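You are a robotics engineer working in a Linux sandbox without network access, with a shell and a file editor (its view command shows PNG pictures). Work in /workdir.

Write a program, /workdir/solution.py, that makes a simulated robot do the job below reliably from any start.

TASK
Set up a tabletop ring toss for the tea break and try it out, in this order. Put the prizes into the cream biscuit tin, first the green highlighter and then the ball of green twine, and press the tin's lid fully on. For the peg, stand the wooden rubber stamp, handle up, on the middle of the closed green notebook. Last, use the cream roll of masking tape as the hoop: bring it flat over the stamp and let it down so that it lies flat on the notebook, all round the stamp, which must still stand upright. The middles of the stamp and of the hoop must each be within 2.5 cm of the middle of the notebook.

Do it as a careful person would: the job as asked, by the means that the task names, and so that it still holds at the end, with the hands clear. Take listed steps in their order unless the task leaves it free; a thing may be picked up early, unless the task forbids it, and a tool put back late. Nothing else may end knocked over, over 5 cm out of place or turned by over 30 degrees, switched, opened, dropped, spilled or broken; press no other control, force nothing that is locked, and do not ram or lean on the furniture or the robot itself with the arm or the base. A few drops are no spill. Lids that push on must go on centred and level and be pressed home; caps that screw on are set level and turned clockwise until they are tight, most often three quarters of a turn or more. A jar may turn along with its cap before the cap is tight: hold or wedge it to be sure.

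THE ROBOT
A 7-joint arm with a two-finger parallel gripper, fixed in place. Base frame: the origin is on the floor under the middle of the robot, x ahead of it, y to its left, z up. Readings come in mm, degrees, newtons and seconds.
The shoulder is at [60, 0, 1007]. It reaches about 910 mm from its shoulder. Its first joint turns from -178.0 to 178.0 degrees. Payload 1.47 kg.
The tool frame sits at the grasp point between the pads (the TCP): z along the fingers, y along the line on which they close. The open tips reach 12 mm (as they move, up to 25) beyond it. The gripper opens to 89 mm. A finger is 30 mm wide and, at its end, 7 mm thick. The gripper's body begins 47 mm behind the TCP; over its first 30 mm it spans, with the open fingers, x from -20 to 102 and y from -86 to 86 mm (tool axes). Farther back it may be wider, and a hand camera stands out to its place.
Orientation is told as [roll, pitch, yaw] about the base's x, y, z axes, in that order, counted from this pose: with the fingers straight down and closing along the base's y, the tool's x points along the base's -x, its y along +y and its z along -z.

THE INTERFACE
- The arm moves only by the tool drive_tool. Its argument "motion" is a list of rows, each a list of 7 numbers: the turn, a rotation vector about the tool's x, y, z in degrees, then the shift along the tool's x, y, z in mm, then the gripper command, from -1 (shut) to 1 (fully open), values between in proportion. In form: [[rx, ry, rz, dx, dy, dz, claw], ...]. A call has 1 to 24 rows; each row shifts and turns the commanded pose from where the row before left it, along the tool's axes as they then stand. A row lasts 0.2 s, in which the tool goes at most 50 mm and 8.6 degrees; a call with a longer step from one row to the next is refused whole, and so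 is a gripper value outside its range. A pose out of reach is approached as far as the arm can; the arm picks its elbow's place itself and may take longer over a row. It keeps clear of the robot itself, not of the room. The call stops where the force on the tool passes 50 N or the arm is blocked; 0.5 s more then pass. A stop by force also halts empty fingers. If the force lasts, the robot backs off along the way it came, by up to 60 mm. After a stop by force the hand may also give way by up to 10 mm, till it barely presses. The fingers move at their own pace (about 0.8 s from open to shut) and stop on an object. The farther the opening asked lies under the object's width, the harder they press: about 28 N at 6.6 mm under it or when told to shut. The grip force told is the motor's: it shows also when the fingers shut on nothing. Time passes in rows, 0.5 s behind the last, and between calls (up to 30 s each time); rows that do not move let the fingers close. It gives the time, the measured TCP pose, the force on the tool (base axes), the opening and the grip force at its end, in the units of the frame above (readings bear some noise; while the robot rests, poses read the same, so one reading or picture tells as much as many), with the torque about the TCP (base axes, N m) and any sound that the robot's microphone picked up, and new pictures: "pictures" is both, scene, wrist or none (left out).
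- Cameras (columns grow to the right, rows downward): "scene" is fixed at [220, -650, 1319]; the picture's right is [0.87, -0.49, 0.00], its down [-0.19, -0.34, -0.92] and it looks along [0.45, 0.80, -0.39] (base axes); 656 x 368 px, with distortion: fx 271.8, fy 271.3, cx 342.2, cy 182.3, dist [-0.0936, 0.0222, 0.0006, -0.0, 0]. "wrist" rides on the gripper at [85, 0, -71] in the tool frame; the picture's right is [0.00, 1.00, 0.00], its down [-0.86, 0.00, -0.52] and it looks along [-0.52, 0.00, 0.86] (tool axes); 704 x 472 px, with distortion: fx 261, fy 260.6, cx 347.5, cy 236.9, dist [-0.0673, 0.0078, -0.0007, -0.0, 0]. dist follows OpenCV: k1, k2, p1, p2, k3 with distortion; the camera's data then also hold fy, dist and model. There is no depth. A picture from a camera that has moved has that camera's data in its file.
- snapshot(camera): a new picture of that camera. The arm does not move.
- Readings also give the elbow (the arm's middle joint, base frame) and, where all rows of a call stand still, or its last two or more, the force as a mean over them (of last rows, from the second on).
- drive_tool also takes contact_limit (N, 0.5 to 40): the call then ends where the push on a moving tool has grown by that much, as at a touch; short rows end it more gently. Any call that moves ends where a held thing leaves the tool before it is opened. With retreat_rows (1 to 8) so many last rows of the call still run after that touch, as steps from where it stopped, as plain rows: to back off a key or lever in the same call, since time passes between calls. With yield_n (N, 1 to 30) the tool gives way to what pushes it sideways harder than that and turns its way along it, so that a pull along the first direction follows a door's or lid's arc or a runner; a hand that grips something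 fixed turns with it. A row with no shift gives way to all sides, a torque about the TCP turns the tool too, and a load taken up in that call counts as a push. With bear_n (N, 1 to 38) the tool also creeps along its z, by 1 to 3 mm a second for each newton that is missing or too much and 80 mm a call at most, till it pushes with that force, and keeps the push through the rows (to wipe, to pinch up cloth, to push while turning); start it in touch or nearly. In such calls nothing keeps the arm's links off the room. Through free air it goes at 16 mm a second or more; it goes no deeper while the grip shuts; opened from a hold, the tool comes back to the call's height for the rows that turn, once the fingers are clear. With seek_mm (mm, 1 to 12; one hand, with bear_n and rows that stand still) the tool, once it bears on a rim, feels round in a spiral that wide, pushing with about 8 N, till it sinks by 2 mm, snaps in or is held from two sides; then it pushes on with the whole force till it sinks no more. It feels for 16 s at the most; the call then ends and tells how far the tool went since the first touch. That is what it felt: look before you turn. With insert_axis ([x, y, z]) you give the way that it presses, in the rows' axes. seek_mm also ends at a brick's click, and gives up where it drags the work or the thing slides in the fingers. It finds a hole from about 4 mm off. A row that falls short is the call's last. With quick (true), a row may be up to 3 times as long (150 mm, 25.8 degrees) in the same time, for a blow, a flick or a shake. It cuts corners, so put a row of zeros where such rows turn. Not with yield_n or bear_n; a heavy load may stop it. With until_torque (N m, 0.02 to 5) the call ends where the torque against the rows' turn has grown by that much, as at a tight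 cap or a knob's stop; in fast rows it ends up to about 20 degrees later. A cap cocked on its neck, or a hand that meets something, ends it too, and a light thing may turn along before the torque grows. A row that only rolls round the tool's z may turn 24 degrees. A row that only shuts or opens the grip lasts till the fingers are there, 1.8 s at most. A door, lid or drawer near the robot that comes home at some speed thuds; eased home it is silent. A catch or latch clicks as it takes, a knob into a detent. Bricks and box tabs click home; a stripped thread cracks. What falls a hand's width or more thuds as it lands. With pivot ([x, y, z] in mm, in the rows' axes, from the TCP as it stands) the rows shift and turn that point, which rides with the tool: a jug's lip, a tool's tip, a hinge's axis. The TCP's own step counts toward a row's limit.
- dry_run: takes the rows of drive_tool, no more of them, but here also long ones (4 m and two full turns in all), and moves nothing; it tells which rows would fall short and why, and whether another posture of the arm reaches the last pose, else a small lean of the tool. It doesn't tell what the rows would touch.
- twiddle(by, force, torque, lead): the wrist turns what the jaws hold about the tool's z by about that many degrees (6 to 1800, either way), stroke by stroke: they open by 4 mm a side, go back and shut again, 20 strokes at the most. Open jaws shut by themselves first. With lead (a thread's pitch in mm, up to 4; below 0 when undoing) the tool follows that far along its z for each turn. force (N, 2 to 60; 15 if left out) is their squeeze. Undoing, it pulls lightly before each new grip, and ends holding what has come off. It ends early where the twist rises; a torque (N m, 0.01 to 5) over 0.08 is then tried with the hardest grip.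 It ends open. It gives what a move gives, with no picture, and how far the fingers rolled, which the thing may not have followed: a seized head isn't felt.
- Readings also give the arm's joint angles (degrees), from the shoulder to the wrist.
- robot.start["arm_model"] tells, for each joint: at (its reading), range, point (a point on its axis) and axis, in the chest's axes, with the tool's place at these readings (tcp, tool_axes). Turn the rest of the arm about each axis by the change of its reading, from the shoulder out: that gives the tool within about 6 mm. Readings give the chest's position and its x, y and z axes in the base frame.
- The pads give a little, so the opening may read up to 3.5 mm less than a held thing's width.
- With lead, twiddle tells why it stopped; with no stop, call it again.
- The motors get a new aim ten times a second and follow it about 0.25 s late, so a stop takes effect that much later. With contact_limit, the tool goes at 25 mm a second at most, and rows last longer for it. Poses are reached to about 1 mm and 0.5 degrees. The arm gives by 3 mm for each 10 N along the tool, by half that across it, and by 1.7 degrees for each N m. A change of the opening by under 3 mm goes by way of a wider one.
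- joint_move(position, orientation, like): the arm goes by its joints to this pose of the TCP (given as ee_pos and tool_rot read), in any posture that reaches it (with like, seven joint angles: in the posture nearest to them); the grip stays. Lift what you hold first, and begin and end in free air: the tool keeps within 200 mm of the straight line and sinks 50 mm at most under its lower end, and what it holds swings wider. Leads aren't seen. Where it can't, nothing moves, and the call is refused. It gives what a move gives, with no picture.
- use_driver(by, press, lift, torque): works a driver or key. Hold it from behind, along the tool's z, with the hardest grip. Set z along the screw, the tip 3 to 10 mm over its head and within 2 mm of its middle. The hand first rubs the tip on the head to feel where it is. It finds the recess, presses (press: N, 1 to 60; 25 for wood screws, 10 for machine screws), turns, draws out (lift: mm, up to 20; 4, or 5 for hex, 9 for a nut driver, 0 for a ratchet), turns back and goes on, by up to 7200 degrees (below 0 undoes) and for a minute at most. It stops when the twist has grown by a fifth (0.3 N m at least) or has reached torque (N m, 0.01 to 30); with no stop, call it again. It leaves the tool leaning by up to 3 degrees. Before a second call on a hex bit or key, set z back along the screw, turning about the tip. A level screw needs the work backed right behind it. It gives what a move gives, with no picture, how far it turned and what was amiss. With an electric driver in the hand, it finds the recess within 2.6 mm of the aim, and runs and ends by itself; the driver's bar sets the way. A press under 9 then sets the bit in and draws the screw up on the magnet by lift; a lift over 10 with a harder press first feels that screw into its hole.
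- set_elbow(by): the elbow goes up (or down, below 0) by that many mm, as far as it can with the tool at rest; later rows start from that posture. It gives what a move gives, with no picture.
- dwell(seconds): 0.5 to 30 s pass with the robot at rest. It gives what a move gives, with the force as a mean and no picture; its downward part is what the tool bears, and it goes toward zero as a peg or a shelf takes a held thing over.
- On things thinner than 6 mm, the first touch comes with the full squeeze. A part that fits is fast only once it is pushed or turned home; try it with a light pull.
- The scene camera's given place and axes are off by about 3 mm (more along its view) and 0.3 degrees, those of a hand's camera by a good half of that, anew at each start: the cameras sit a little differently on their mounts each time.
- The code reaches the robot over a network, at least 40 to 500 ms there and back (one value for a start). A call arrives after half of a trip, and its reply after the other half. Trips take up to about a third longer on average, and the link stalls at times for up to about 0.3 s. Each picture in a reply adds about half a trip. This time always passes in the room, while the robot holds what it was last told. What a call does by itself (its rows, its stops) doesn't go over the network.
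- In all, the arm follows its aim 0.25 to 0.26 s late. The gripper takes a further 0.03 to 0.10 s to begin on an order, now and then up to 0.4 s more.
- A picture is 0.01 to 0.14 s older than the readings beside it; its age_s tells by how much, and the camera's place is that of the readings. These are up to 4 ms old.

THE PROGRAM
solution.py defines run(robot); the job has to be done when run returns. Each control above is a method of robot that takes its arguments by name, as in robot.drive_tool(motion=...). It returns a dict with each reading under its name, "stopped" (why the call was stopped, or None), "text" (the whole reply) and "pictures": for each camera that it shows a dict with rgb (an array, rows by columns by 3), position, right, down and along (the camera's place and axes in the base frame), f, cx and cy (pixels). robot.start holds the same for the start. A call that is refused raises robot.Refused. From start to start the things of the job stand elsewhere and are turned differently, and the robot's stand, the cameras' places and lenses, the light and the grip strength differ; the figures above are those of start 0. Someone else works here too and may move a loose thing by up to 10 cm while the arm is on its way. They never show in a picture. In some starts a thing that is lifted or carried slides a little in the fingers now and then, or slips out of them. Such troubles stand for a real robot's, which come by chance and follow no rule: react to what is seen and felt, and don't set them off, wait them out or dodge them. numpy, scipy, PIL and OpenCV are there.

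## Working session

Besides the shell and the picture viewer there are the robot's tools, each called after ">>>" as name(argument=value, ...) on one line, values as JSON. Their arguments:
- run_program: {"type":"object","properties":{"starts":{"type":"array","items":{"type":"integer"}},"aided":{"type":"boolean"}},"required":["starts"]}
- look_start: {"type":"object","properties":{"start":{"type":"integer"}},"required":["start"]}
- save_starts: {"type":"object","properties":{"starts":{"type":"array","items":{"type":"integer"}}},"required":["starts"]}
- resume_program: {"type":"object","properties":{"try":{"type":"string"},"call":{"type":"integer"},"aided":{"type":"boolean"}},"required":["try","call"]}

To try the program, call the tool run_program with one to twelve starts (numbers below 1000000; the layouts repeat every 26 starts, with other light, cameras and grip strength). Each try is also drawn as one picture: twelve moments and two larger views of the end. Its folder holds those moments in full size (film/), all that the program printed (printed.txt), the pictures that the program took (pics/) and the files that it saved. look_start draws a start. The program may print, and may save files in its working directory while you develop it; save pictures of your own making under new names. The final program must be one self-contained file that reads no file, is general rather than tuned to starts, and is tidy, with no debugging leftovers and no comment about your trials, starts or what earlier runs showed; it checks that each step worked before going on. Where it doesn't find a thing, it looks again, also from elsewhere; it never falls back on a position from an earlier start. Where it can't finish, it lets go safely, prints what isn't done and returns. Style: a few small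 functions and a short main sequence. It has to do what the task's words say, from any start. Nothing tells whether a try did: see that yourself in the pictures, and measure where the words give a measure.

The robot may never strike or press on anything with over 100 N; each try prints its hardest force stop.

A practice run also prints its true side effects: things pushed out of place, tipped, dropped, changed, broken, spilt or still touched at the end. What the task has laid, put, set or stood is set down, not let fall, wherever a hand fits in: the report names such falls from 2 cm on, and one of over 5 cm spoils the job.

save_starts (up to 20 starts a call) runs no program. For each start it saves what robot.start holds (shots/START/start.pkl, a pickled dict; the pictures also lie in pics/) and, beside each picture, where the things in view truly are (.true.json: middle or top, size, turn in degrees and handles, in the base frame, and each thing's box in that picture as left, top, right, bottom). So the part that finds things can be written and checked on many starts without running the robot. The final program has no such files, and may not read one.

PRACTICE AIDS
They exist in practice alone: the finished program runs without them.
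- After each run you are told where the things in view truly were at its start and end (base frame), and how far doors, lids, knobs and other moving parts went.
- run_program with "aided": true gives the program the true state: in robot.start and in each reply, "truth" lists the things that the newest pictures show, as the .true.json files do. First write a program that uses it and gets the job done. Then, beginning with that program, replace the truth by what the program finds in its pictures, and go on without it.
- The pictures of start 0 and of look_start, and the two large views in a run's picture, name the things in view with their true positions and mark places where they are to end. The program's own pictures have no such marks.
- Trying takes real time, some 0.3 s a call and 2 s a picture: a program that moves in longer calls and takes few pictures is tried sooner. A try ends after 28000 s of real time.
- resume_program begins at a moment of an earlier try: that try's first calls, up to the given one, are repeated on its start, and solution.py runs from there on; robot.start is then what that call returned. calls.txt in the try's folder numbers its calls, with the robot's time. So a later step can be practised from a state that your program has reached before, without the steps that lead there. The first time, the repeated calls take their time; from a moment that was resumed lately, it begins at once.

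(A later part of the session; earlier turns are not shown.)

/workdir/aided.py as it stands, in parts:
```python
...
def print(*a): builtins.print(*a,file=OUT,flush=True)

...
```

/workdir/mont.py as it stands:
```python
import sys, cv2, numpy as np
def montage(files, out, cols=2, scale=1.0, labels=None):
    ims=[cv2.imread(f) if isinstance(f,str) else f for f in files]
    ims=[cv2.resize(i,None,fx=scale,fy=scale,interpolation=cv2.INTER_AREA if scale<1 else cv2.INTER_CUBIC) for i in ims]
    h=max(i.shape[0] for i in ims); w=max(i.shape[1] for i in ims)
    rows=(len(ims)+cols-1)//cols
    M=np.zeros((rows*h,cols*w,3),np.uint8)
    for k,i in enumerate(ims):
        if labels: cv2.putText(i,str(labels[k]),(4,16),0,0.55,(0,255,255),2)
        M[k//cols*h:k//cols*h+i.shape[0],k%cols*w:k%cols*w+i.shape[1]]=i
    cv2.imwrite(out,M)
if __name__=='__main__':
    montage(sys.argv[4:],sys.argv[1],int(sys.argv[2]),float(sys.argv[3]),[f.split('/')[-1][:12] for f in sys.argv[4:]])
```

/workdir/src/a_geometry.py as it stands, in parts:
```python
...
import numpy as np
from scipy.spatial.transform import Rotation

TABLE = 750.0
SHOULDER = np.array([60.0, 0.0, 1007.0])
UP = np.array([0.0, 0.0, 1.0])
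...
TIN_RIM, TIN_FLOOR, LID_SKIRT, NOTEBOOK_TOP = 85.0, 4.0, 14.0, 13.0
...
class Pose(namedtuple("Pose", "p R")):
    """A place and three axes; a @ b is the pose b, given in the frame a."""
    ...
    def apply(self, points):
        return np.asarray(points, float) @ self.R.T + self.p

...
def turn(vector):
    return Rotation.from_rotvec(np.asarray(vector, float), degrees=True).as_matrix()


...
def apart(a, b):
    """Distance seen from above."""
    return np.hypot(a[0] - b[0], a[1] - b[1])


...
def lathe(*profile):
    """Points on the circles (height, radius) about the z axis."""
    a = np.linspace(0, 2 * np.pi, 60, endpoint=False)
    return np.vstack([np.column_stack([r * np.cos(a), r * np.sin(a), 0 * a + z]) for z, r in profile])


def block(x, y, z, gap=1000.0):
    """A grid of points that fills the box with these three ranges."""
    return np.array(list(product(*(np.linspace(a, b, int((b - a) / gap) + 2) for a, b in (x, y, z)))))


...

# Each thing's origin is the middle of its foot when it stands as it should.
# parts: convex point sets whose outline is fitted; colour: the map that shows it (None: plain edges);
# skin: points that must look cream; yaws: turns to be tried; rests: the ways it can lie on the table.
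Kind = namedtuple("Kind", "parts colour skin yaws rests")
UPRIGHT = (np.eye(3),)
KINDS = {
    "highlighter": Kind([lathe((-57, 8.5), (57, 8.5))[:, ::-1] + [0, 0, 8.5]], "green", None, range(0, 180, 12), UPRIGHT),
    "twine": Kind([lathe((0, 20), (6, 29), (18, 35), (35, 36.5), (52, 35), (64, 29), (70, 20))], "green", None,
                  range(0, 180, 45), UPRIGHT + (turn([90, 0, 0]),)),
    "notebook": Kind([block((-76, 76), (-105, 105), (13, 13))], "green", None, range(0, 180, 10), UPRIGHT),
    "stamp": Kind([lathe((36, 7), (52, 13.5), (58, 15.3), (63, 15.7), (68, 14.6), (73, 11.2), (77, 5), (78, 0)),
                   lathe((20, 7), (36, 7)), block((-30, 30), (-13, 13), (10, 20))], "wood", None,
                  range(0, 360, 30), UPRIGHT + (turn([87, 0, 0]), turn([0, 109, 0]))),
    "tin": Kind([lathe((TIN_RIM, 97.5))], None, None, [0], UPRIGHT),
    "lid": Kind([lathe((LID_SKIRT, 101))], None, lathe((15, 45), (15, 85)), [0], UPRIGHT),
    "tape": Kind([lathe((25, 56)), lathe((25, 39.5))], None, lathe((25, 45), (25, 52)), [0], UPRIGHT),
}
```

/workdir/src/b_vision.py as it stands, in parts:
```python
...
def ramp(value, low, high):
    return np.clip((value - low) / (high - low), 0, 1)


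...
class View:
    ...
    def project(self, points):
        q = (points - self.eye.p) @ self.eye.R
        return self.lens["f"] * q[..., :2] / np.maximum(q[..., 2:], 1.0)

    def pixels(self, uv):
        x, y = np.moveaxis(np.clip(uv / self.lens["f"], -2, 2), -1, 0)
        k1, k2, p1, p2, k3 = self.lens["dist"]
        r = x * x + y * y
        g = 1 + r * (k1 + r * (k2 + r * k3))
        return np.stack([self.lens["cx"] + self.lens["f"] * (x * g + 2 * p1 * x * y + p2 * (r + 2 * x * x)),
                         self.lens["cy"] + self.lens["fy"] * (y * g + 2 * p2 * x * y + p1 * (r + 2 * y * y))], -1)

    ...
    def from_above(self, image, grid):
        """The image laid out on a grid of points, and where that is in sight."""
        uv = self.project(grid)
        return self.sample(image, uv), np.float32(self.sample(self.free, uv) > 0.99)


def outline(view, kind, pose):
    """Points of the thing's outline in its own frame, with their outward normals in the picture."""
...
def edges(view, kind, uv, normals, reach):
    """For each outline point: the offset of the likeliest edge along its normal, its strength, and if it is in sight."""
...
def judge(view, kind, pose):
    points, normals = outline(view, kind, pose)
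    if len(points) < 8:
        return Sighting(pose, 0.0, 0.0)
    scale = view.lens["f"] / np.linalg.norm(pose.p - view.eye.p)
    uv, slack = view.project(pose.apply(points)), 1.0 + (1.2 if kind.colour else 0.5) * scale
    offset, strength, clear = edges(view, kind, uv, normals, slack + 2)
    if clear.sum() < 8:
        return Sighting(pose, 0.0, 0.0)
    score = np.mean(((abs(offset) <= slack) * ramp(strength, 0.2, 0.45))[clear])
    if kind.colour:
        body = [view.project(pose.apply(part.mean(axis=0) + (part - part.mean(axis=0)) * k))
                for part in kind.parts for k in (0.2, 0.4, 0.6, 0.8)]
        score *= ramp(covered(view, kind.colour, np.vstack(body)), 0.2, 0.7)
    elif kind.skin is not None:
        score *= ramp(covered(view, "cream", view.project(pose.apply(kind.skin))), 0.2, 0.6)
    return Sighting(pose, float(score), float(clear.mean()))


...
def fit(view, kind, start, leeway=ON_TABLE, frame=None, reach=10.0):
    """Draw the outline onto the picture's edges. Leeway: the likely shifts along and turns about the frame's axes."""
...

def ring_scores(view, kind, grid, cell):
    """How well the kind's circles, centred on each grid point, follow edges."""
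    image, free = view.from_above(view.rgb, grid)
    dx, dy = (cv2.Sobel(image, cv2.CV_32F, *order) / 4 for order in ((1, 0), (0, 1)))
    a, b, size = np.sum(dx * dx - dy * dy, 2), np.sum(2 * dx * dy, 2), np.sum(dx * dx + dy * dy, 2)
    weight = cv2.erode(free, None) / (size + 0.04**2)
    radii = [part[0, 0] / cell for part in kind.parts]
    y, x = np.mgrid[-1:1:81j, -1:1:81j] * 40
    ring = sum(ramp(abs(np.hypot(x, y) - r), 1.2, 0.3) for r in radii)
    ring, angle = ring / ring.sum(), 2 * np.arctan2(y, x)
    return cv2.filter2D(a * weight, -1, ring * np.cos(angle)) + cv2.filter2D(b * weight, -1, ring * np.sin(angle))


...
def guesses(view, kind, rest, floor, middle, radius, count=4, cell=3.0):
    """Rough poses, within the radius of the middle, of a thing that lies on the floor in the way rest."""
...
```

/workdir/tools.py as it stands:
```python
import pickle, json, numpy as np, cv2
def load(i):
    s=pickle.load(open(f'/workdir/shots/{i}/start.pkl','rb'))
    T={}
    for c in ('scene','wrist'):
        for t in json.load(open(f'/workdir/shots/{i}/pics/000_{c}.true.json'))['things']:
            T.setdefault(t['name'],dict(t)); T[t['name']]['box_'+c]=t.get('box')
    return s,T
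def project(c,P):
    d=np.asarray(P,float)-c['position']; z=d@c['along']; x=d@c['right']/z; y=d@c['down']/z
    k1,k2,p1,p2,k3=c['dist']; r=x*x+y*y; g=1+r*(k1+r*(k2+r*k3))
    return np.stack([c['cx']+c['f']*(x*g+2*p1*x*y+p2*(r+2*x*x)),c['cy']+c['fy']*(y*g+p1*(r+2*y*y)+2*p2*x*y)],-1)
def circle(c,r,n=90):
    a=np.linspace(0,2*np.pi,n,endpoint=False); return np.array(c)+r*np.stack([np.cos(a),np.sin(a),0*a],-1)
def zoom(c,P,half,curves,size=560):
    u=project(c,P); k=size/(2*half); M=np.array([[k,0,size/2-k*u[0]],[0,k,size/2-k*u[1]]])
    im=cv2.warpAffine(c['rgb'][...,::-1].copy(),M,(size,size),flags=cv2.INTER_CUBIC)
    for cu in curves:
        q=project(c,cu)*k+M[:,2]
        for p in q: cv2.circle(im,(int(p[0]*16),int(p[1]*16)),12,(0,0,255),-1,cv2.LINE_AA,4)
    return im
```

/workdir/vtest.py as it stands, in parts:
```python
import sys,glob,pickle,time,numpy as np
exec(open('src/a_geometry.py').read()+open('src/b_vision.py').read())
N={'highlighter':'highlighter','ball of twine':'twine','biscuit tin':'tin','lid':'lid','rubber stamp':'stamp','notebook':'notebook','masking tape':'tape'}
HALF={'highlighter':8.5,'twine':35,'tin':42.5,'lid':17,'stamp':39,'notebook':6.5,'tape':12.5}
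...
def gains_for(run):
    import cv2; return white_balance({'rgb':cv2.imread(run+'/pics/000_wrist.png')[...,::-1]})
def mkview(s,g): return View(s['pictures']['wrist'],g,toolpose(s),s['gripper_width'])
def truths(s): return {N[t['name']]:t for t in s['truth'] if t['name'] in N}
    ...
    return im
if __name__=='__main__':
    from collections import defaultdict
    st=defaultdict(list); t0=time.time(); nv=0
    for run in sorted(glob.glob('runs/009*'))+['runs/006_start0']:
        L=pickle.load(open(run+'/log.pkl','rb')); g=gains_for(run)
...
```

View /workdir/v/a.png

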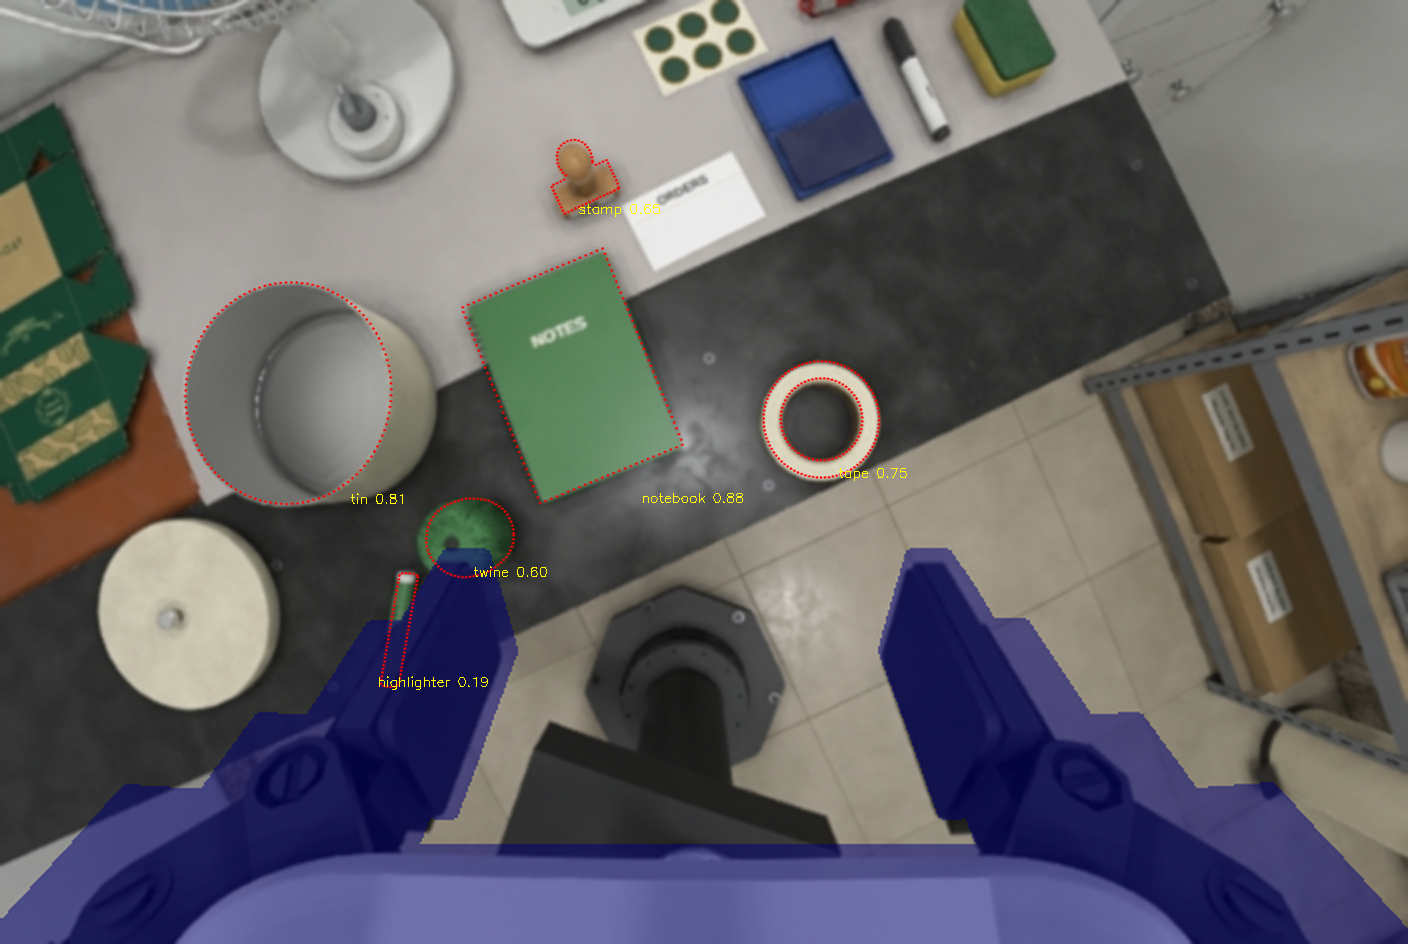

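```bash
cd /workdir; cat > prof.py <<'E'
from vtest import *
import cProfile,pstats
run='runs/006_start0'; L=pickle.load(open(run+'/log.pkl','rb')); g=gains_for(run)
def f():
    v=mkview(L[1][1],g)
    for n,kind in KINDS.items():
        t=time.time(); G=list(guesses(v,kind,kind.rests[0],TABLE,v.eye.p,600)); t1=time.time(); S=[fit(v,kind,p) for p in G]; print(n,len(G),round(t1-t,2),round(time.time()-t1,2))
cProfile.run('f()','/tmp/p'); pstats.Stats('/tmp/p').sort_stats('tottime').print_stats(12)
E
python3 prof.py | cut -c1-160; python3 - <<'E'
import pickle,glob
L=pickle.load(open('/workdir/runs/006_start0/log.pkl','rb')); print([(i,t) for i,(t,s) in enumerate(L)])
import cv2,numpy,scipy; print(cv2.__version__,numpy.__version__,scipy.__version__,cv2.getNumThreads())
E
ls runs
```

```text
highlighter 4 4.66 0.07
twine 4 0.32 0.08
notebook 4 5.61 0.09
stamp 24 0.32 0.6
tin 4 0.2 0.08
lid 4 0.21 0.09
tape 4 0.21 0.1
Mon Dec 21 16:04:29 2026    /tmp/p

         335563 function calls (335555 primitive calls) in 12.718 seconds

   Ordered by: internal time
   List reduced from 229 to 12 due to restriction <12>

   ncalls  tottime  percall  cumtime  percall filename:lineno(function)
      146    9.428    0.065    9.428    0.065 {filter2D}
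     1711    1.033    0.001    1.249    0.001 <string>:165(pixels)
     4393    0.497    0.000    0.497    0.000 <string>:161(project)
     1700    0.161    0.000    0.161    0.000 {remap}
       55    0.137    0.002   11.515    0.209 <string>:315(guesses)
     4439    0.098    0.000    0.098    0.000 {built-in method numpy.array}
      384    0.094    0.000    0.313    0.001 <string>:189(outline)
     5928    0.092    0.000    0.092    0.000 {method 'reduce' of 'numpy.ufunc' objects}
       48    0.077    0.002    1.100    0.023 <string>:264(fit)
       35    0.070    0.002   10.638    0.304 <string>:303(patch_scores)


[(0, 'survey'), (1, 'survey'), (2, 'survey'), (3, 'look_pen'), (4, 'above_pen'), (5, 'at_pen'), (6, 'shut_pen'), (7, 'lifted_pen'), (8, 'over_pen'), (9, 'low_pen'), (10, 'down_pen'), (11, 'left_pen'), (12, 'look_twine'), (13, 'above_twine'), (14, 'at_twine'), (15, 'shut_twine'), (16, 'lifted_twine'), (17, 'over_twine'), (18, 'low_twine'), (19, 'down_twine'), (20, 'left_twine'), (21, 'look_tin'), (22, 'look_lid'), (23, 'above_lid'), (24, 'at_lid'), (25, 'shut_lid'), (26, 'lifted_lid'), (27, 'over_lid'), (28, 'low_lid'), (29, 'down_lid'), (30, 'press_lid'), (31, 'press_lid'), (32, 'press_lid'), (33, 'left_lid'), (34, 'look_stamp'), (35, 'above_stamp'), (36, 'at_stamp'), (37, 'shut_stamp'), (38, 'lifted_stamp'), (39, 'over_stamp'), (40, 'low_stamp'), (41, 'down_stamp'), (42, 'left_stamp'), (43, 'look_tape'), (44, 'above_tape'), (45, 'at_tape'), (46, 'shut_tape'), (47, 'lifted_tape'), (48, 'over_tape'), (49, 'mid_tape'), (50, 'low_tape'), (51, 'down_tape'), (52, 'left_tape'), (53, 'look_book')]
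4.12.0 2.3.5 1.16.1 2
003_start13
004_start18
005_start18
006_start0
007_start0
008_start0
009_start11
009_start14
009_start15
009_start2
009_start20
009_start4
009_start7
009_start9
010_start1
```

```bash
cd /workdir; cat > dbg2.py <<'E'
from vtest import *
from mont import montage
import tools
n=sys.argv[1]; ims=[]; labels=[]
for spec in sys.argv[2:]:
    run,tag=spec.split(':'); run=glob.glob('runs/*'+run)[-1]
    L=pickle.load(open(run+'/log.pkl','rb')); g=gains_for(run)
    s=[x for t,x in L if t==tag][0] if not tag.isdigit() else L[int(tag)][1]; v=mkview(s,g); t=truths(s)[n]
    p=Pose(np.array(t['centre'])-UP*HALF[n],turn(UP*t['yaw'])); j=judge(v,KINDS[n],p)
    d=np.linalg.norm(p.p-v.eye.p); pts,_=outline(v,KINDS[n],p)
    ims.append(tools.zoom(s['pictures']['wrist'],t['centre'],261*max(t['size'])*0.75/d*1.2,[p.apply(pts)],400)); labels.append(spec)
montage(ims,'v/a.png',4,1,labels)
E
python3 dbg2.py twine 6_start0:1 6_start0:look_twine 6_start0:above_twine 6_start0:at_twine 9_start2:look_pen 9_start4:look_pen 9_start7:look_pen 9_start11:look_tin
```

```text
(no output)
```

View /workdir/v/a.png

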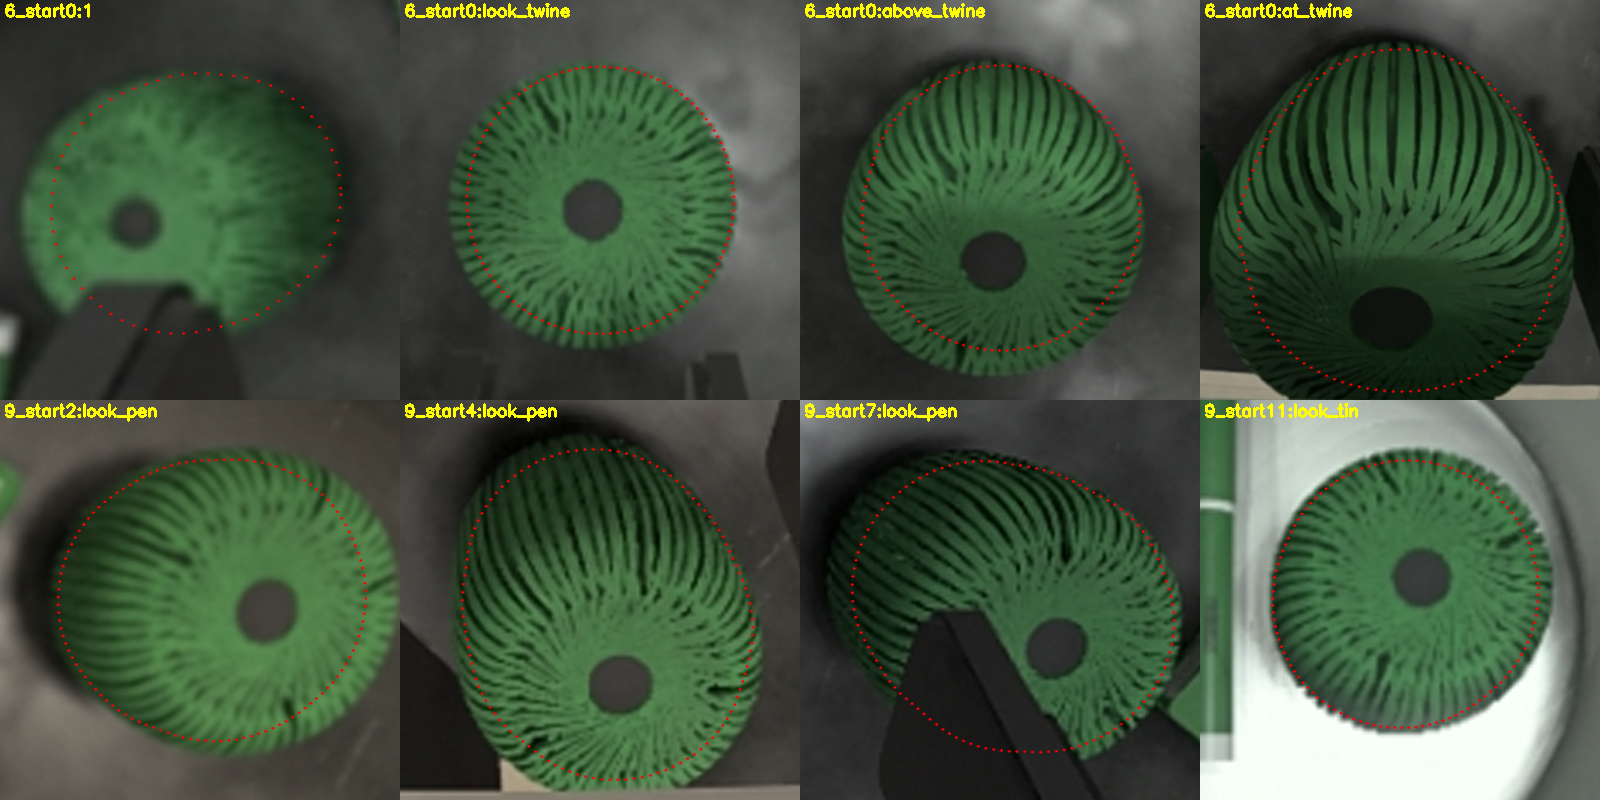

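```bash
cd /workdir; python3 - <<'E'
import re
a=open('src/a_geometry.py').read()
a=a.replace("return Rotation.from_rotvec(np.asarray(vector, float), degrees=True).as_matrix()","return cv2.Rodrigues(np.radians(vector))[0]")
a=a.replace("from scipy.spatial.transform import Rotation","from scipy.signal import fftconvolve\nfrom scipy.spatial.transform import Rotation")
a=a.replace('"tin": Kind([lathe((TIN_RIM, 97.5))]','"tin": Kind([lathe((TIN_RIM, 97.5)), lathe((2, 97))]')
open('src/a_geometry.py','w').write(a)
b=open('src/b_vision.py').read()
i=b.index('def ring_scores'); 
b=b[:i]+'''def ring_scores(image, free, radius):
    """How well a circle of this radius, in cells, follows edges when centred on each cell."""
    dx, dy = (cv2.Sobel(image, cv2.CV_32F, *order) / 4 for order in ((1, 0), (0, 1)))
    gradient = dx + 1j * dy
    edge = np.sum(gradient**2, axis=2) * cv2.erode(free, None) / (np.sum(abs(gradient) ** 2, axis=2) + 0.04**2)
    y, x = np.mgrid[-30:31, -30:31]
    ring = ramp(abs(np.hypot(x, y) - radius), 1.2, 0.3)
    return fftconvolve(edge, ring / ring.sum() * np.exp(-2j * np.arctan2(y, x)), "same").real


def patch_scores(image, footprint):
    """How much more a colour fills the footprint, in cells, than its margin when centred on each cell."""
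    half = int(max(abs(part).max() for part in footprint)) + 6
    inside = np.zeros((2 * half + 1,) * 2, np.float32)
    for part in footprint:
        cv2.fillConvexPoly(inside, cv2.convexHull(np.int32(half + 0.5 - part)), 1)
    margin = cv2.dilate(inside, cv2.getStructuringElement(cv2.MORPH_ELLIPSE, (9, 9))) - cv2.dilate(inside, None)
    return fftconvolve(image, inside / inside.sum() - margin / margin.sum(), "same")


def guesses(view, kind, rest, floor, middle, radius, count=4, cell=4.0):
    """Rough poses, within the radius of the middle, of a thing that lies on the floor in the way rest."""
    upright = rest[2, 2] > 0.9
    foot = floor - (0 if upright else (np.vstack(kind.parts) @ rest[2]).min())
    key = (kind.parts[0] @ rest.T).mean(axis=0)
    y, x = np.mgrid[-radius - 120:radius + 120:cell, -radius - 120:radius + 120:cell]
    grid = np.dstack([x + middle[0], y + middle[1], 0 * x + foot + key[2]])
    image, free = view.from_above(view.maps[kind.colour] if kind.colour else view.rgb, grid)
    yaws = np.array(kind.yaws)
    round_top = upright and np.isclose(*np.ptp(kind.parts[0][:, :2], axis=0))
    if kind.colour is None:
        scores = [ring_scores(image, free, kind.parts[0][0, 0] / cell)]
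    else:
        parts = [(part @ rest.T - key) / cell for part in kind.parts[:1 if round_top else None]]
        scores = [patch_scores(np.where(free, image, 0.25), [(part @ turn(UP * yaw).T)[:, :2] for part in parts])
                  for yaw in yaws[:1 if round_top else None]]
    best = np.max(scores, axis=0) * (np.hypot(x, y) <= radius)
    for _ in range(count):
        at = np.unravel_index(np.argmax(best), best.shape)
        if best[at] < 0.2:
            return
        best[np.hypot(x - x[at], y - y[at]) < 25] = 0
        for yaw in yaws[yaws < 180] if round_top and len(kind.parts) > 1 else yaws[[np.argmax([s[at] for s in scores])]]:
            yield Pose(grid[at] - turn(UP * yaw) @ key, turn(UP * yaw) @ rest)
'''
open('src/b_vision.py','w').write(b)
E
python3 prof.py | head -14 | cut -c1-160
cat > dbg3.py <<'E'
from vtest import *
from scipy.optimize import minimize
V=[]
for run in sorted(glob.glob('runs/009*'))+['runs/006_start0']:
    L=pickle.load(open(run+'/log.pkl','rb')); g=gains_for(run)
    for tag,s in L:
        if tag in('look_pen','look_twine','above_twine','above_pen','over_pen'):
            T=truths(s)
            if 'twine' in T:
                v=mkview(s,g); p=Pose(np.array(T['twine']['centre'])-UP*35,np.eye(3))
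                if judge(v,KINDS['twine'],p).share>0.7: V.append((v,p))
print(len(V))
prof=np.array([(0,24),(3,30),(10,34.5),(22,36.3),(35,36.5),(48,36.3),(60,34.5),(67,30),(70,24)],float)
for it in range(5):
    k=KINDS['twine']._replace(parts=[lathe(*prof)]); Z=[];O=[];sc=[];er=[]
    for v,p in V:
        f=fit(v,k,p); pts,n=outline(v,k,f.pose); s=v.lens['f']/np.linalg.norm(f.pose.apply(pts)-v.eye.p,axis=1)
        o,st,cl=edges(v,k,v.project(f.pose.apply(pts)),n,5*s.mean()); ok=cl&(st>0.4); Z+=list(pts[ok,2]); O+=list((o/s)[ok]); sc.append(f.score); er.append(apart(f.pose.p,p.p))
    Z=np.array(Z);O=np.array(O); idx=np.abs(Z[:,None]-prof[:,0]).argmin(1)
    d=np.array([np.median(O[idx==i]) if (idx==i).sum()>10 else 0 for i in range(len(prof))])
    print(prof[:,1].round(1),d.round(1),np.bincount(idx),np.percentile(sc,[0,10,50]).round(2),np.percentile(er,[50,90,100]).round(1))
    prof[:,1]+=d*0.7
E
python3 dbg3.py
```

```text
highlighter 4 0.2 0.12
twine 4 0.06 0.13
notebook 4 0.22 0.1
stamp 24 0.06 0.93
tin 4 0.07 0.12
lid 4 0.06 0.14
tape 4 0.11 0.17
Mon Dec 21 16:06:49 2026    /tmp/p

         330967 function calls (330951 primitive calls) in 2.682 seconds

   Ordered by: internal time
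   List reduced from 296 to 12 due to restriction <12>

33
[24.  30.  34.5 36.3 36.5 36.3 34.5 30.  24. ] [ 0.  -1.   0.   0.   0.5  0.6  2.1  1.6  0. ] [   0   21  304  480  198  785 1285  161] [0.41 0.44 0.5 ] [2.6 4.7 5.2]
[24.  29.3 34.5 36.3 36.9 36.8 36.  31.2 24. ] [0.  0.  0.  0.  0.3 0.4 0.5 0.  0. ] [   0    6  301  413  247  338 2088  168] [0.49 0.53 0.7 ] [3.  4.7 6.8]
[24.  29.3 34.5 36.3 37.1 37.  36.3 31.2 24. ] [0.  0.  0.  0.  0.3 0.  0.4 0.  0. ] [   0    6  303  364  280  327 2162  144] [0.56 0.58 0.75] [2.6 4.8 6.8]
[24.  29.3 34.5 36.3 37.3 37.  36.6 31.2 24. ] [0.  0.  0.  0.3 0.  0.3 0.  0.  0. ] [   0    6  303  318  363  204 2282   99] [0.58 0.63 0.77] [2.4 4.6 6.7]
[24.  29.3 34.5 36.5 37.3 37.3 36.6 31.2 24. ] [0. 0. 0. 0. 0. 0. 0. 0. 0.] [   0    3  274  394  271  313 2217  100] [0.58 0.64 0.77] [2.4 4.5 6.8]
```

```bash
cd /workdir; python3 - <<'E'
a=open('src/a_geometry.py').read()
a=a.replace("lathe((0, 20), (6, 29), (18, 35), (35, 36.5), (52, 35), (64, 29), (70, 20))","lathe((0, 25), (3, 31), (10, 35.5), (22, 37), (48, 37), (60, 36.5), (67, 32), (70, 25))")
open('src/a_geometry.py','w').write(a)
E
cat > dbg4.py <<'E'
from vtest import *
from mont import montage
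def crop(v,n,si,image=None,size=320):
    k=KINDS[n]; pts,nr=outline(v,k,si.pose); uv=v.project(si.pose.apply(pts)); u=v.pixels(uv)
    c=(u.max(0)+u.min(0))/2; half=min(np.ptp(u,axis=0).max()*0.7+6,300); s=size/2/half
    M=np.array([[s,0,size/2-s*c[0]],[0,s,size/2-s*c[1]]])
    im=np.uint8(np.clip((v.rgb[...,::-1] if image is None else np.dstack([image]*3))*255,0,255)); im[v.free<0.5]=im[v.free<0.5]//2+np.uint8([60,0,0])
    im=cv2.warpAffine(im,M,(size,size),flags=cv2.INTER_CUBIC)
    scale = v.lens["f"] / np.linalg.norm(si.pose.p - v.eye.p); slack=1.0 + (1.2 if k.colour else 0.5) * scale
    o,st,cl=edges(v,k,uv,nr,slack+2); good=(abs(o)<=slack)&(st>0.33)
    for p,g,c in zip(u*s+M[:,2],good,cl): cv2.circle(im,(int(p[0]*16),int(p[1]*16)),16,(255,0,0) if not c else (0,255,255) if g else (0,0,255),-1,cv2.LINE_AA,4)
    return im
if __name__=='__main__':
  n=sys.argv[1]; ims=[]; labels=[]
  for spec in sys.argv[2:]:
    run,tag=spec.split(':'); run=glob.glob('runs/*'+run)[-1]
    L=pickle.load(open(run+'/log.pkl','rb')); g=gains_for(run)
    s=[x for t,x in L if t==tag][0] if not tag.isdigit() else L[int(tag)][1]; v=mkview(s,g); t=truths(s)[n]
    p=Pose(np.array(t['centre'])-UP*HALF[n],turn(UP*t['yaw'])); f=fit(v,KINDS[n],p)
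    ims+=[crop(v,n,f),crop(v,n,f,v.maps[KINDS[n].colour or 'cream'])]; labels+=[spec,f'{f.score:.2f} {(f.pose.p-p.p).round(1)[:2]}']
  montage(ims,'v/a.png',4,1,labels)
E
python3 dbg4.py twine 6_start0:1 6_start0:look_twine 6_start0:at_twine 9_start2:look_pen 9_start4:look_pen 9_start7:look_pen
```

```text
(no output)
```

View /workdir/v/a.png

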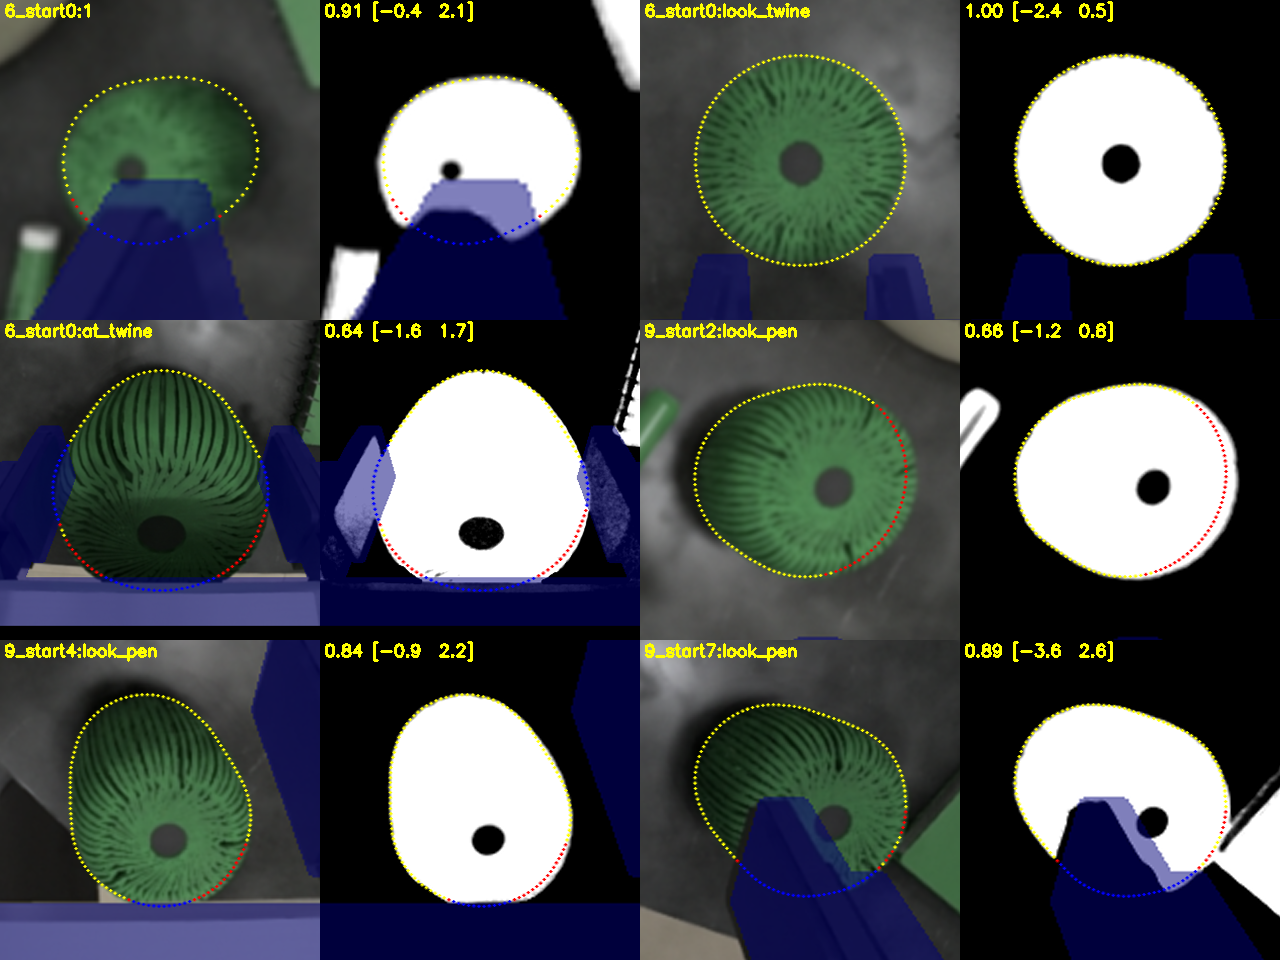

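```bash
cd /workdir; cat > dbg3.py <<'E'
from vtest import *
V=[]
for run in sorted(glob.glob('runs/009*'))+['runs/006_start0']:
    L=pickle.load(open(run+'/log.pkl','rb')); g=gains_for(run)
    for tag,s in L:
        if tag in('look_pen','look_twine','above_twine','above_pen','at_twine'):
            T=truths(s)
            if 'twine' in T:
                v=mkview(s,g); p=Pose(np.array(T['twine']['centre'])-UP*35,np.eye(3))
                if judge(v,KINDS['twine'],p).share>0.6: V.append((v,p))
print(len(V))
for prof in ([(0,25),(3,31),(10,35.5),(22,37),(48,37),(60,36.5),(67,32),(70,25)],
  [(0,28),(3,33),(10,36),(22,37),(48,37),(60,36.5),(67,34),(70,29)],
  [(0,30),(3,34),(8,36.5),(62,36.5),(67,34.5),(70,30)],
  [(0,28),(2,32),(8,36),(35,37),(62,37),(68,34.5),(70.5,31)],
  [(0,32),(4,36),(35,37),(66,36),(70,32)],
  [(0,27),(3,32),(10,36),(35,37),(60,37),(67,35.5),(70,32)],
  ):
    k=KINDS['twine']._replace(parts=[lathe(*prof)]); sc=[];er=[]
    for v,p in V:
        f=fit(v,k,p); sc.append(f.score); er.append(apart(f.pose.p,p.p))
    print(prof,np.percentile(sc,[0,10,50]).round(2),np.percentile(er,[50,90,100]).round(1))
E
python3 dbg3.py
```

```text
40
[(0, 25), (3, 31), (10, 35.5), (22, 37), (48, 37), (60, 36.5), (67, 32), (70, 25)] [0.54 0.6  0.79] [2.3 4.4 5.7]
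[(0, 28), (3, 33), (10, 36), (22, 37), (48, 37), (60, 36.5), (67, 34), (70, 29)] [0.48 0.65 0.97] [2.1 3.7 6.4]
[(0, 30), (3, 34), (8, 36.5), (62, 36.5), (67, 34.5), (70, 30)] [0.43 0.55 0.88] [2.1 3.8 5.1]
[(0, 28), (2, 32), (8, 36), (35, 37), (62, 37), (68, 34.5), (70.5, 31)] [0.43 0.51 0.82] [2.1 3.9 6.5]
[(0, 32), (4, 36), (35, 37), (66, 36), (70, 32)] [0.43 0.52 0.75] [2.5 4.3 6.4]
[(0, 27), (3, 32), (10, 36), (35, 37), (60, 37), (67, 35.5), (70, 32)] [0.41 0.62 0.88] [2.2 4.  6.3]
```

```bash
cd /workdir; python3 - <<'E'
a=open('src/a_geometry.py').read()
i=a.index("# Each thing's origin")
a=a[:i]+'''# Each thing's origin is the middle of its foot when it stands as it should.
# parts: convex point sets whose outline is fitted; slack: how far the real outline may stray from theirs;
# colour: the map that shows it (None: plain edges); skin: points that must look cream;
# yaws: turns to be tried; rests: the ways it can lie.
Kind = namedtuple("Kind", "parts slack colour skin yaws rests")
UPRIGHT = (np.eye(3),)
KINDS = {
    "highlighter": Kind([lathe((-57, 8.5), (57, 8.5))[:, ::-1] + [0, 0, 8.5]], 1.5, "green", None, range(0, 180, 12), UPRIGHT),
    "twine": Kind([lathe((0, 28), (3, 33), (10, 36), (22, 37), (48, 37), (60, 36.5), (67, 34), (70, 29))], 2.5, "green", None,
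                  range(0, 180, 45), UPRIGHT + (turn([90, 0, 0]),)),
    "notebook": Kind([block((-76, 76), (-105, 105), (13, 13))], 1.5, "green", None, range(0, 180, 10), UPRIGHT),
    "stamp": Kind([lathe((36, 7), (52, 13.5), (58, 15.3), (63, 15.7), (68, 14.6), (73, 11.2), (77, 5), (78, 0)),
                   lathe((20, 7), (36, 7)), block((-30, 30), (-13, 13), (10, 20))], 1.2, "wood", None,
                  range(0, 360, 30), UPRIGHT + (turn([87, 0, 0]), turn([0, 109, 0]))),
    "tin": Kind([lathe((TIN_RIM, 97.5)), lathe((2, 97))], 0.8, None, None, [0], UPRIGHT),
    "lid": Kind([lathe((LID_SKIRT, 101))], 0.8, None, lathe((15, 45), (15, 85)), [0], UPRIGHT),
    "tape": Kind([lathe((25, 56)), lathe((25, 39.5))], 0.8, None, lathe((25, 45), (25, 52)), [0], UPRIGHT),
}
'''
open('src/a_geometry.py','w').write(a)
b=open('src/b_vision.py').read()
b=b.replace("1.0 + (1.2 if kind.colour else 0.5) * scale","1.0 + kind.slack * scale")
b=b.replace("for yaw in yaws[yaws < 180] if round_top and len(kind.parts) > 1 else","for yaw in yaws[yaws < 180][::2] if round_top and len(kind.parts) > 1 else")
open('src/b_vision.py','w').write(b)
E
sed -i 's/slack=1.0 + (1.2 if k.colour else 0.5) \* scale/slack=1.0+k.slack*scale/' dbg4.py
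cat > vt2.py <<'E'
from vtest import *
from collections import defaultdict
def locate(views,kind,middle,radius):
    found=[fit(v,kind,p) for v in views for p in guesses(v,kind,kind.rests[0],TABLE,middle,radius)]
    found=[s for s in found if s.share>0.4 and s.score>0.5]
    out=[]
    for s in found:
        seen=[fit(v,kind,s.pose,(4,4,0.5,.01,.01,5),reach=6) for v in views]
        out.append((sum(t.share**2*t.score for t in seen)/(0.2+sum(t.share**2 for t in seen)),s,[(round(t.share,1),round(t.score,2)) for t in seen]))
    return sorted(out,key=lambda x:-x[0])
st=defaultdict(list); t0=time.time()
for run in sorted(glob.glob('runs/009*'))+['runs/006_start0']:
    L=pickle.load(open(run+'/log.pkl','rb')); g=gains_for(run); views=[mkview(s,g) for t,s in L[:3]]; T={}
    for t,s in L[::-1][-25:]: T.update(truths(s)) if t in('survey',) else None
    for t,s in L: 
        for n,x in truths(s).items(): T.setdefault(n,x)
    for n,kind in KINDS.items():
        R=locate(views,kind,SHOULDER+[380,130,0],620); c=np.array(T[n]['centre'])
        tr=[r for r in R if apart(r[1].pose.p,c)<12]; fa=[r for r in R if apart(r[1].pose.p,c)>=12]
        st[n].append(f"{run[9:]:8} true {tr[0][0]:.2f} err {apart(tr[0][1].pose.p,c):.1f} {tr[0][2]}" if tr else run+' MISSED')
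        if fa: st[n][-1]+=f"  false {fa[0][0]:.2f} d {apart(fa[0][1].pose.p,c):.0f} {fa[0][1].score:.2f}"
print((time.time()-t0)/9)
for n in st: print(n); print('\n'.join('  '+x for x in st[n]))
E
python3 vt2.py
```

```text
5.704806990093655
highlighter
  start11  true 0.89 err 5.6 [(0.0, 0.0), (1.0, 0.99), (1.0, 0.97)]  false 0.56 d 23 0.68
  start14  true 0.81 err 8.8 [(1.0, 0.98), (0.3, 0.74), (0.0, 0.0)]  false 0.57 d 19 0.68
  start15  true 0.72 err 1.4 [(1.0, 0.8), (0.5, 0.97), (0.0, 0.0)]  false 0.46 d 268 0.51
  start2   true 0.47 err 5.8 [(0.0, 0.0), (0.0, 0.0), (1.0, 0.57)]  false 0.47 d 403 0.51
  start20  true 0.85 err 3.4 [(0.3, 0.66), (0.8, 0.94), (1.0, 0.99)]  false 0.50 d 372 0.67
  start4   true 0.80 err 4.9 [(1.0, 0.99), (1.0, 0.84), (0.8, 0.69)]  false 0.56 d 16 0.63
  start7   true 0.83 err 6.2 [(1.0, 1.0), (0.5, 0.86), (0.0, 0.0)]  false 0.62 d 24 0.74
  start9   true 0.87 err 6.0 [(1.0, 0.98), (1.0, 0.93), (0.0, 0.0)]  false 0.60 d 25 0.72
  start0   true 0.77 err 7.5 [(0.0, 0.0), (0.3, 0.83), (1.0, 0.93)]  false 0.58 d 30 0.71
twine
  start11  true 0.94 err 1.8 [(1.0, 1.0), (1.0, 1.0), (1.0, 1.0)]
  start14  true 0.87 err 4.5 [(1.0, 1.0), (0.6, 1.0), (0.0, 0.0)]
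  start15  true 0.87 err 6.0 [(1.0, 1.0), (0.6, 1.0), (0.0, 0.0)]
  start2   true 0.85 err 1.4 [(0.0, 0.0), (0.4, 1.0), (1.0, 1.0)]
  start20  true 0.90 err 3.7 [(0.4, 0.79), (1.0, 1.0), (1.0, 1.0)]  false 0.14 d 22 0.54
  start4   true 0.91 err 3.9 [(1.0, 1.0), (1.0, 1.0), (0.0, 0.0)]
  start7   true 0.86 err 3.1 [(1.0, 1.0), (0.5, 1.0), (0.0, 0.0)]
  start9   true 0.83 err 1.1 [(1.0, 1.0), (0.0, 0.0), (0.0, 0.0)]
  start0   true 0.89 err 3.6 [(0.4, 1.0), (0.7, 1.0), (1.0, 1.0)]
notebook
  start11  true 0.81 err 4.5 [(0.4, 0.78), (1.0, 0.83), (1.0, 0.95)]  false 0.50 d 13 0.86
  start14  true 0.89 err 3.1 [(0.9, 1.0), (1.0, 0.99), (0.9, 0.85)]  false 0.51 d 26 0.57
  start15  true 0.86 err 3.7 [(0.8, 1.0), (1.0, 0.99), (0.5, 0.69)]  false 0.43 d 19 0.52
  start2   true 0.71 err 5.1 [(0.7, 0.8), (1.0, 0.8), (0.8, 0.72)]
  start20  true 0.90 err 2.7 [(0.8, 0.98), (1.0, 1.0), (0.6, 0.99)]  false 0.39 d 24 0.51
  start4   true 0.86 err 4.6 [(0.4, 0.87), (0.8, 0.97), (0.8, 1.0)]  false 0.51 d 25 0.65
  start7   true 0.89 err 5.2 [(0.8, 0.97), (1.0, 0.98), (0.7, 0.97)]  false 0.50 d 21 0.53
  start9   true 0.89 err 9.1 [(0.9, 0.99), (1.0, 0.95), (0.6, 0.99)]  false 0.49 d 24 0.52
  start0   true 0.85 err 4.3 [(1.0, 0.73), (1.0, 0.98), (1.0, 0.99)]  false 0.45 d 29 0.54
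stamp
  start11  true 0.60 err 1.4 [(0.8, 0.49), (1.0, 0.67), (1.0, 0.72)]
  start14  true 0.77 err 3.5 [(1.0, 0.75), (1.0, 0.88), (1.0, 0.83)]
  start15  true 0.81 err 3.0 [(1.0, 1.0), (1.0, 0.88), (1.0, 0.72)]  false 0.16 d 701 0.51
  start2   true 0.88 err 0.6 [(1.0, 0.83), (1.0, 1.0), (1.0, 1.0)]
  start20  true 0.61 err 1.6 [(1.0, 0.98), (1.0, 0.61), (1.0, 0.36)]  false 0.37 d 14 0.79
  start4   true 0.83 err 7.0 [(1.0, 0.67), (1.0, 0.98), (1.0, 1.0)]
  start7   true 0.82 err 1.7 [(1.0, 0.93), (1.0, 0.95), (1.0, 0.75)]
  start9   true 0.84 err 4.6 [(1.0, 0.93), (1.0, 1.0), (1.0, 0.75)]
  start0   true 0.80 err 4.9 [(1.0, 0.69), (1.0, 0.98), (1.0, 0.89)]  false 0.20 d 658 0.54
tin
  start11  true 0.85 err 1.6 [(1.0, 0.85), (1.0, 0.94), (1.0, 0.93)]
  start14  true 0.77 err 2.8 [(1.0, 0.9), (1.0, 0.78), (0.8, 0.77)]
  start15  true 0.77 err 8.9 [(1.0, 0.9), (1.0, 0.76), (0.8, 0.82)]
  start2   true 0.75 err 4.2 [(0.8, 0.74), (1.0, 0.83), (1.0, 0.82)]
  start20  true 0.74 err 4.0 [(1.0, 0.87), (1.0, 0.75), (1.0, 0.75)]
  start4   true 0.84 err 3.8 [(1.0, 0.88), (1.0, 0.92), (1.0, 0.89)]
  start7   true 0.83 err 3.8 [(1.0, 0.91), (1.0, 0.89), (0.8, 0.88)]  false 0.33 d 288 0.52
  start9   true 0.83 err 3.4 [(1.0, 0.94), (1.0, 0.85), (0.8, 0.89)]
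  start0   true 0.84 err 2.2 [(0.8, 0.83), (1.0, 0.88), (1.0, 0.97)]
lid
  start11  true 0.93 err 1.6 [(1.0, 1.0), (1.0, 1.0), (1.0, 0.98)]  false 0.27 d 274 0.55
  start14  true 0.91 err 3.0 [(1.0, 1.0), (1.0, 0.99), (0.0, 0.0)]  false 0.28 d 276 0.67
  start15  true 0.87 err 8.0 [(1.0, 0.93), (1.0, 0.98), (0.0, 0.0)]  false 0.33 d 274 0.72
  start2   true 0.89 err 1.6 [(0.0, 0.0), (0.9, 0.97), (1.0, 1.0)]  false 0.43 d 312 0.78
  start20  true 0.74 err 4.7 [(1.0, 0.77), (1.0, 0.98), (1.0, 0.61)]
  start4   true 0.93 err 4.1 [(1.0, 1.0), (1.0, 0.99), (1.0, 0.99)]  false 0.19 d 271 0.55
  start7   true 0.90 err 7.0 [(1.0, 1.0), (0.9, 0.99), (0.0, 0.0)]  false 0.14 d 268 0.55
  start9   true 0.91 err 2.9 [(1.0, 1.0), (1.0, 1.0), (0.0, 0.0)]  false 0.36 d 305 0.74
  start0   true 0.90 err 4.4 [(0.0, 0.0), (1.0, 1.0), (1.0, 0.98)]  false 0.30 d 288 0.73
tape
  runs/009_start11 MISSED
  start14  true 0.94 err 2.4 [(1.0, 1.0), (1.0, 1.0), (1.0, 1.0)]
  start15  true 0.94 err 3.2 [(1.0, 1.0), (1.0, 1.0), (1.0, 1.0)]  false 0.50 d 21 0.60
  start2   true 0.92 err 3.3 [(1.0, 1.0), (1.0, 0.97), (1.0, 0.98)]  false 0.40 d 17 0.50
  start20  true 0.82 err 4.9 [(1.0, 0.99), (0.0, 0.0), (0.0, 0.0)]
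  start4   true 0.75 err 2.8 [(0.0, 0.0), (0.2, 1.0), (0.8, 0.99)]
  start7   true 0.94 err 8.0 [(1.0, 1.0), (1.0, 1.0), (1.0, 1.0)]  false 0.22 d 33 0.52
  start9   true 0.94 err 1.4 [(1.0, 1.0), (1.0, 1.0), (1.0, 1.0)]  false 0.44 d 15 0.55
  start0   true 0.94 err 2.8 [(1.0, 1.0), (1.0, 1.0), (1.0, 1.0)]  false 0.43 d 19 0.56
```

```bash
cd /workdir; python3 - <<'E'
from dbg4 import *
ims=[];labels=[]
for n,spec in [('highlighter','9_start2:2'),('highlighter','9_start2:look_pen'),('stamp','9_start11:1'),('stamp','9_start11:look_stamp'),('stamp','9_start20:2'),('stamp','9_start20:look_stamp'),('tape','9_start11:0'),('notebook','9_start2:1')]:
    run,tag=spec.split(':'); run=glob.glob('runs/*'+run)[-1]
    L=pickle.load(open(run+'/log.pkl','rb')); g=gains_for(run)
    s=[x for t,x in L if t==tag][0] if not tag.isdigit() else L[int(tag)][1]; v=mkview(s,g)
    T={}
    for t,x in L:
        for m,y in truths(x).items(): T.setdefault(m,y)
    t=truths(s).get(n,T[n]); print(spec,n,t['centre'],n in truths(s))
    p=Pose(np.array(t['centre'])-UP*HALF[n],turn(UP*t['yaw'])); f=fit(v,KINDS[n],p)
    ims+=[crop(v,n,f),crop(v,n,f,v.maps[KINDS[n].colour or 'cream'])]; labels+=[spec,f'{f.score:.2f} {(f.pose.p-p.p).round(1)[:2]}']
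montage(ims,'v/a.png',4,1,labels)
E
```

```text
9_start2:2 highlighter [187.0, 380.0, 758.0] True
9_start2:look_pen highlighter [187.0, 380.0, 758.0] True
9_start11:1 stamp [879.0, -79.0, 789.0] True
9_start11:look_stamp stamp [879.0, -79.0, 789.0] True
9_start20:2 stamp [751.0, -85.0, 789.0] True
9_start20:look_stamp stamp [751.0, -85.0, 789.0] True
9_start11:0 tape [496.0, -543.0, 762.0] True
9_start2:1 notebook [463.0, 189.0, 756.0] True
```

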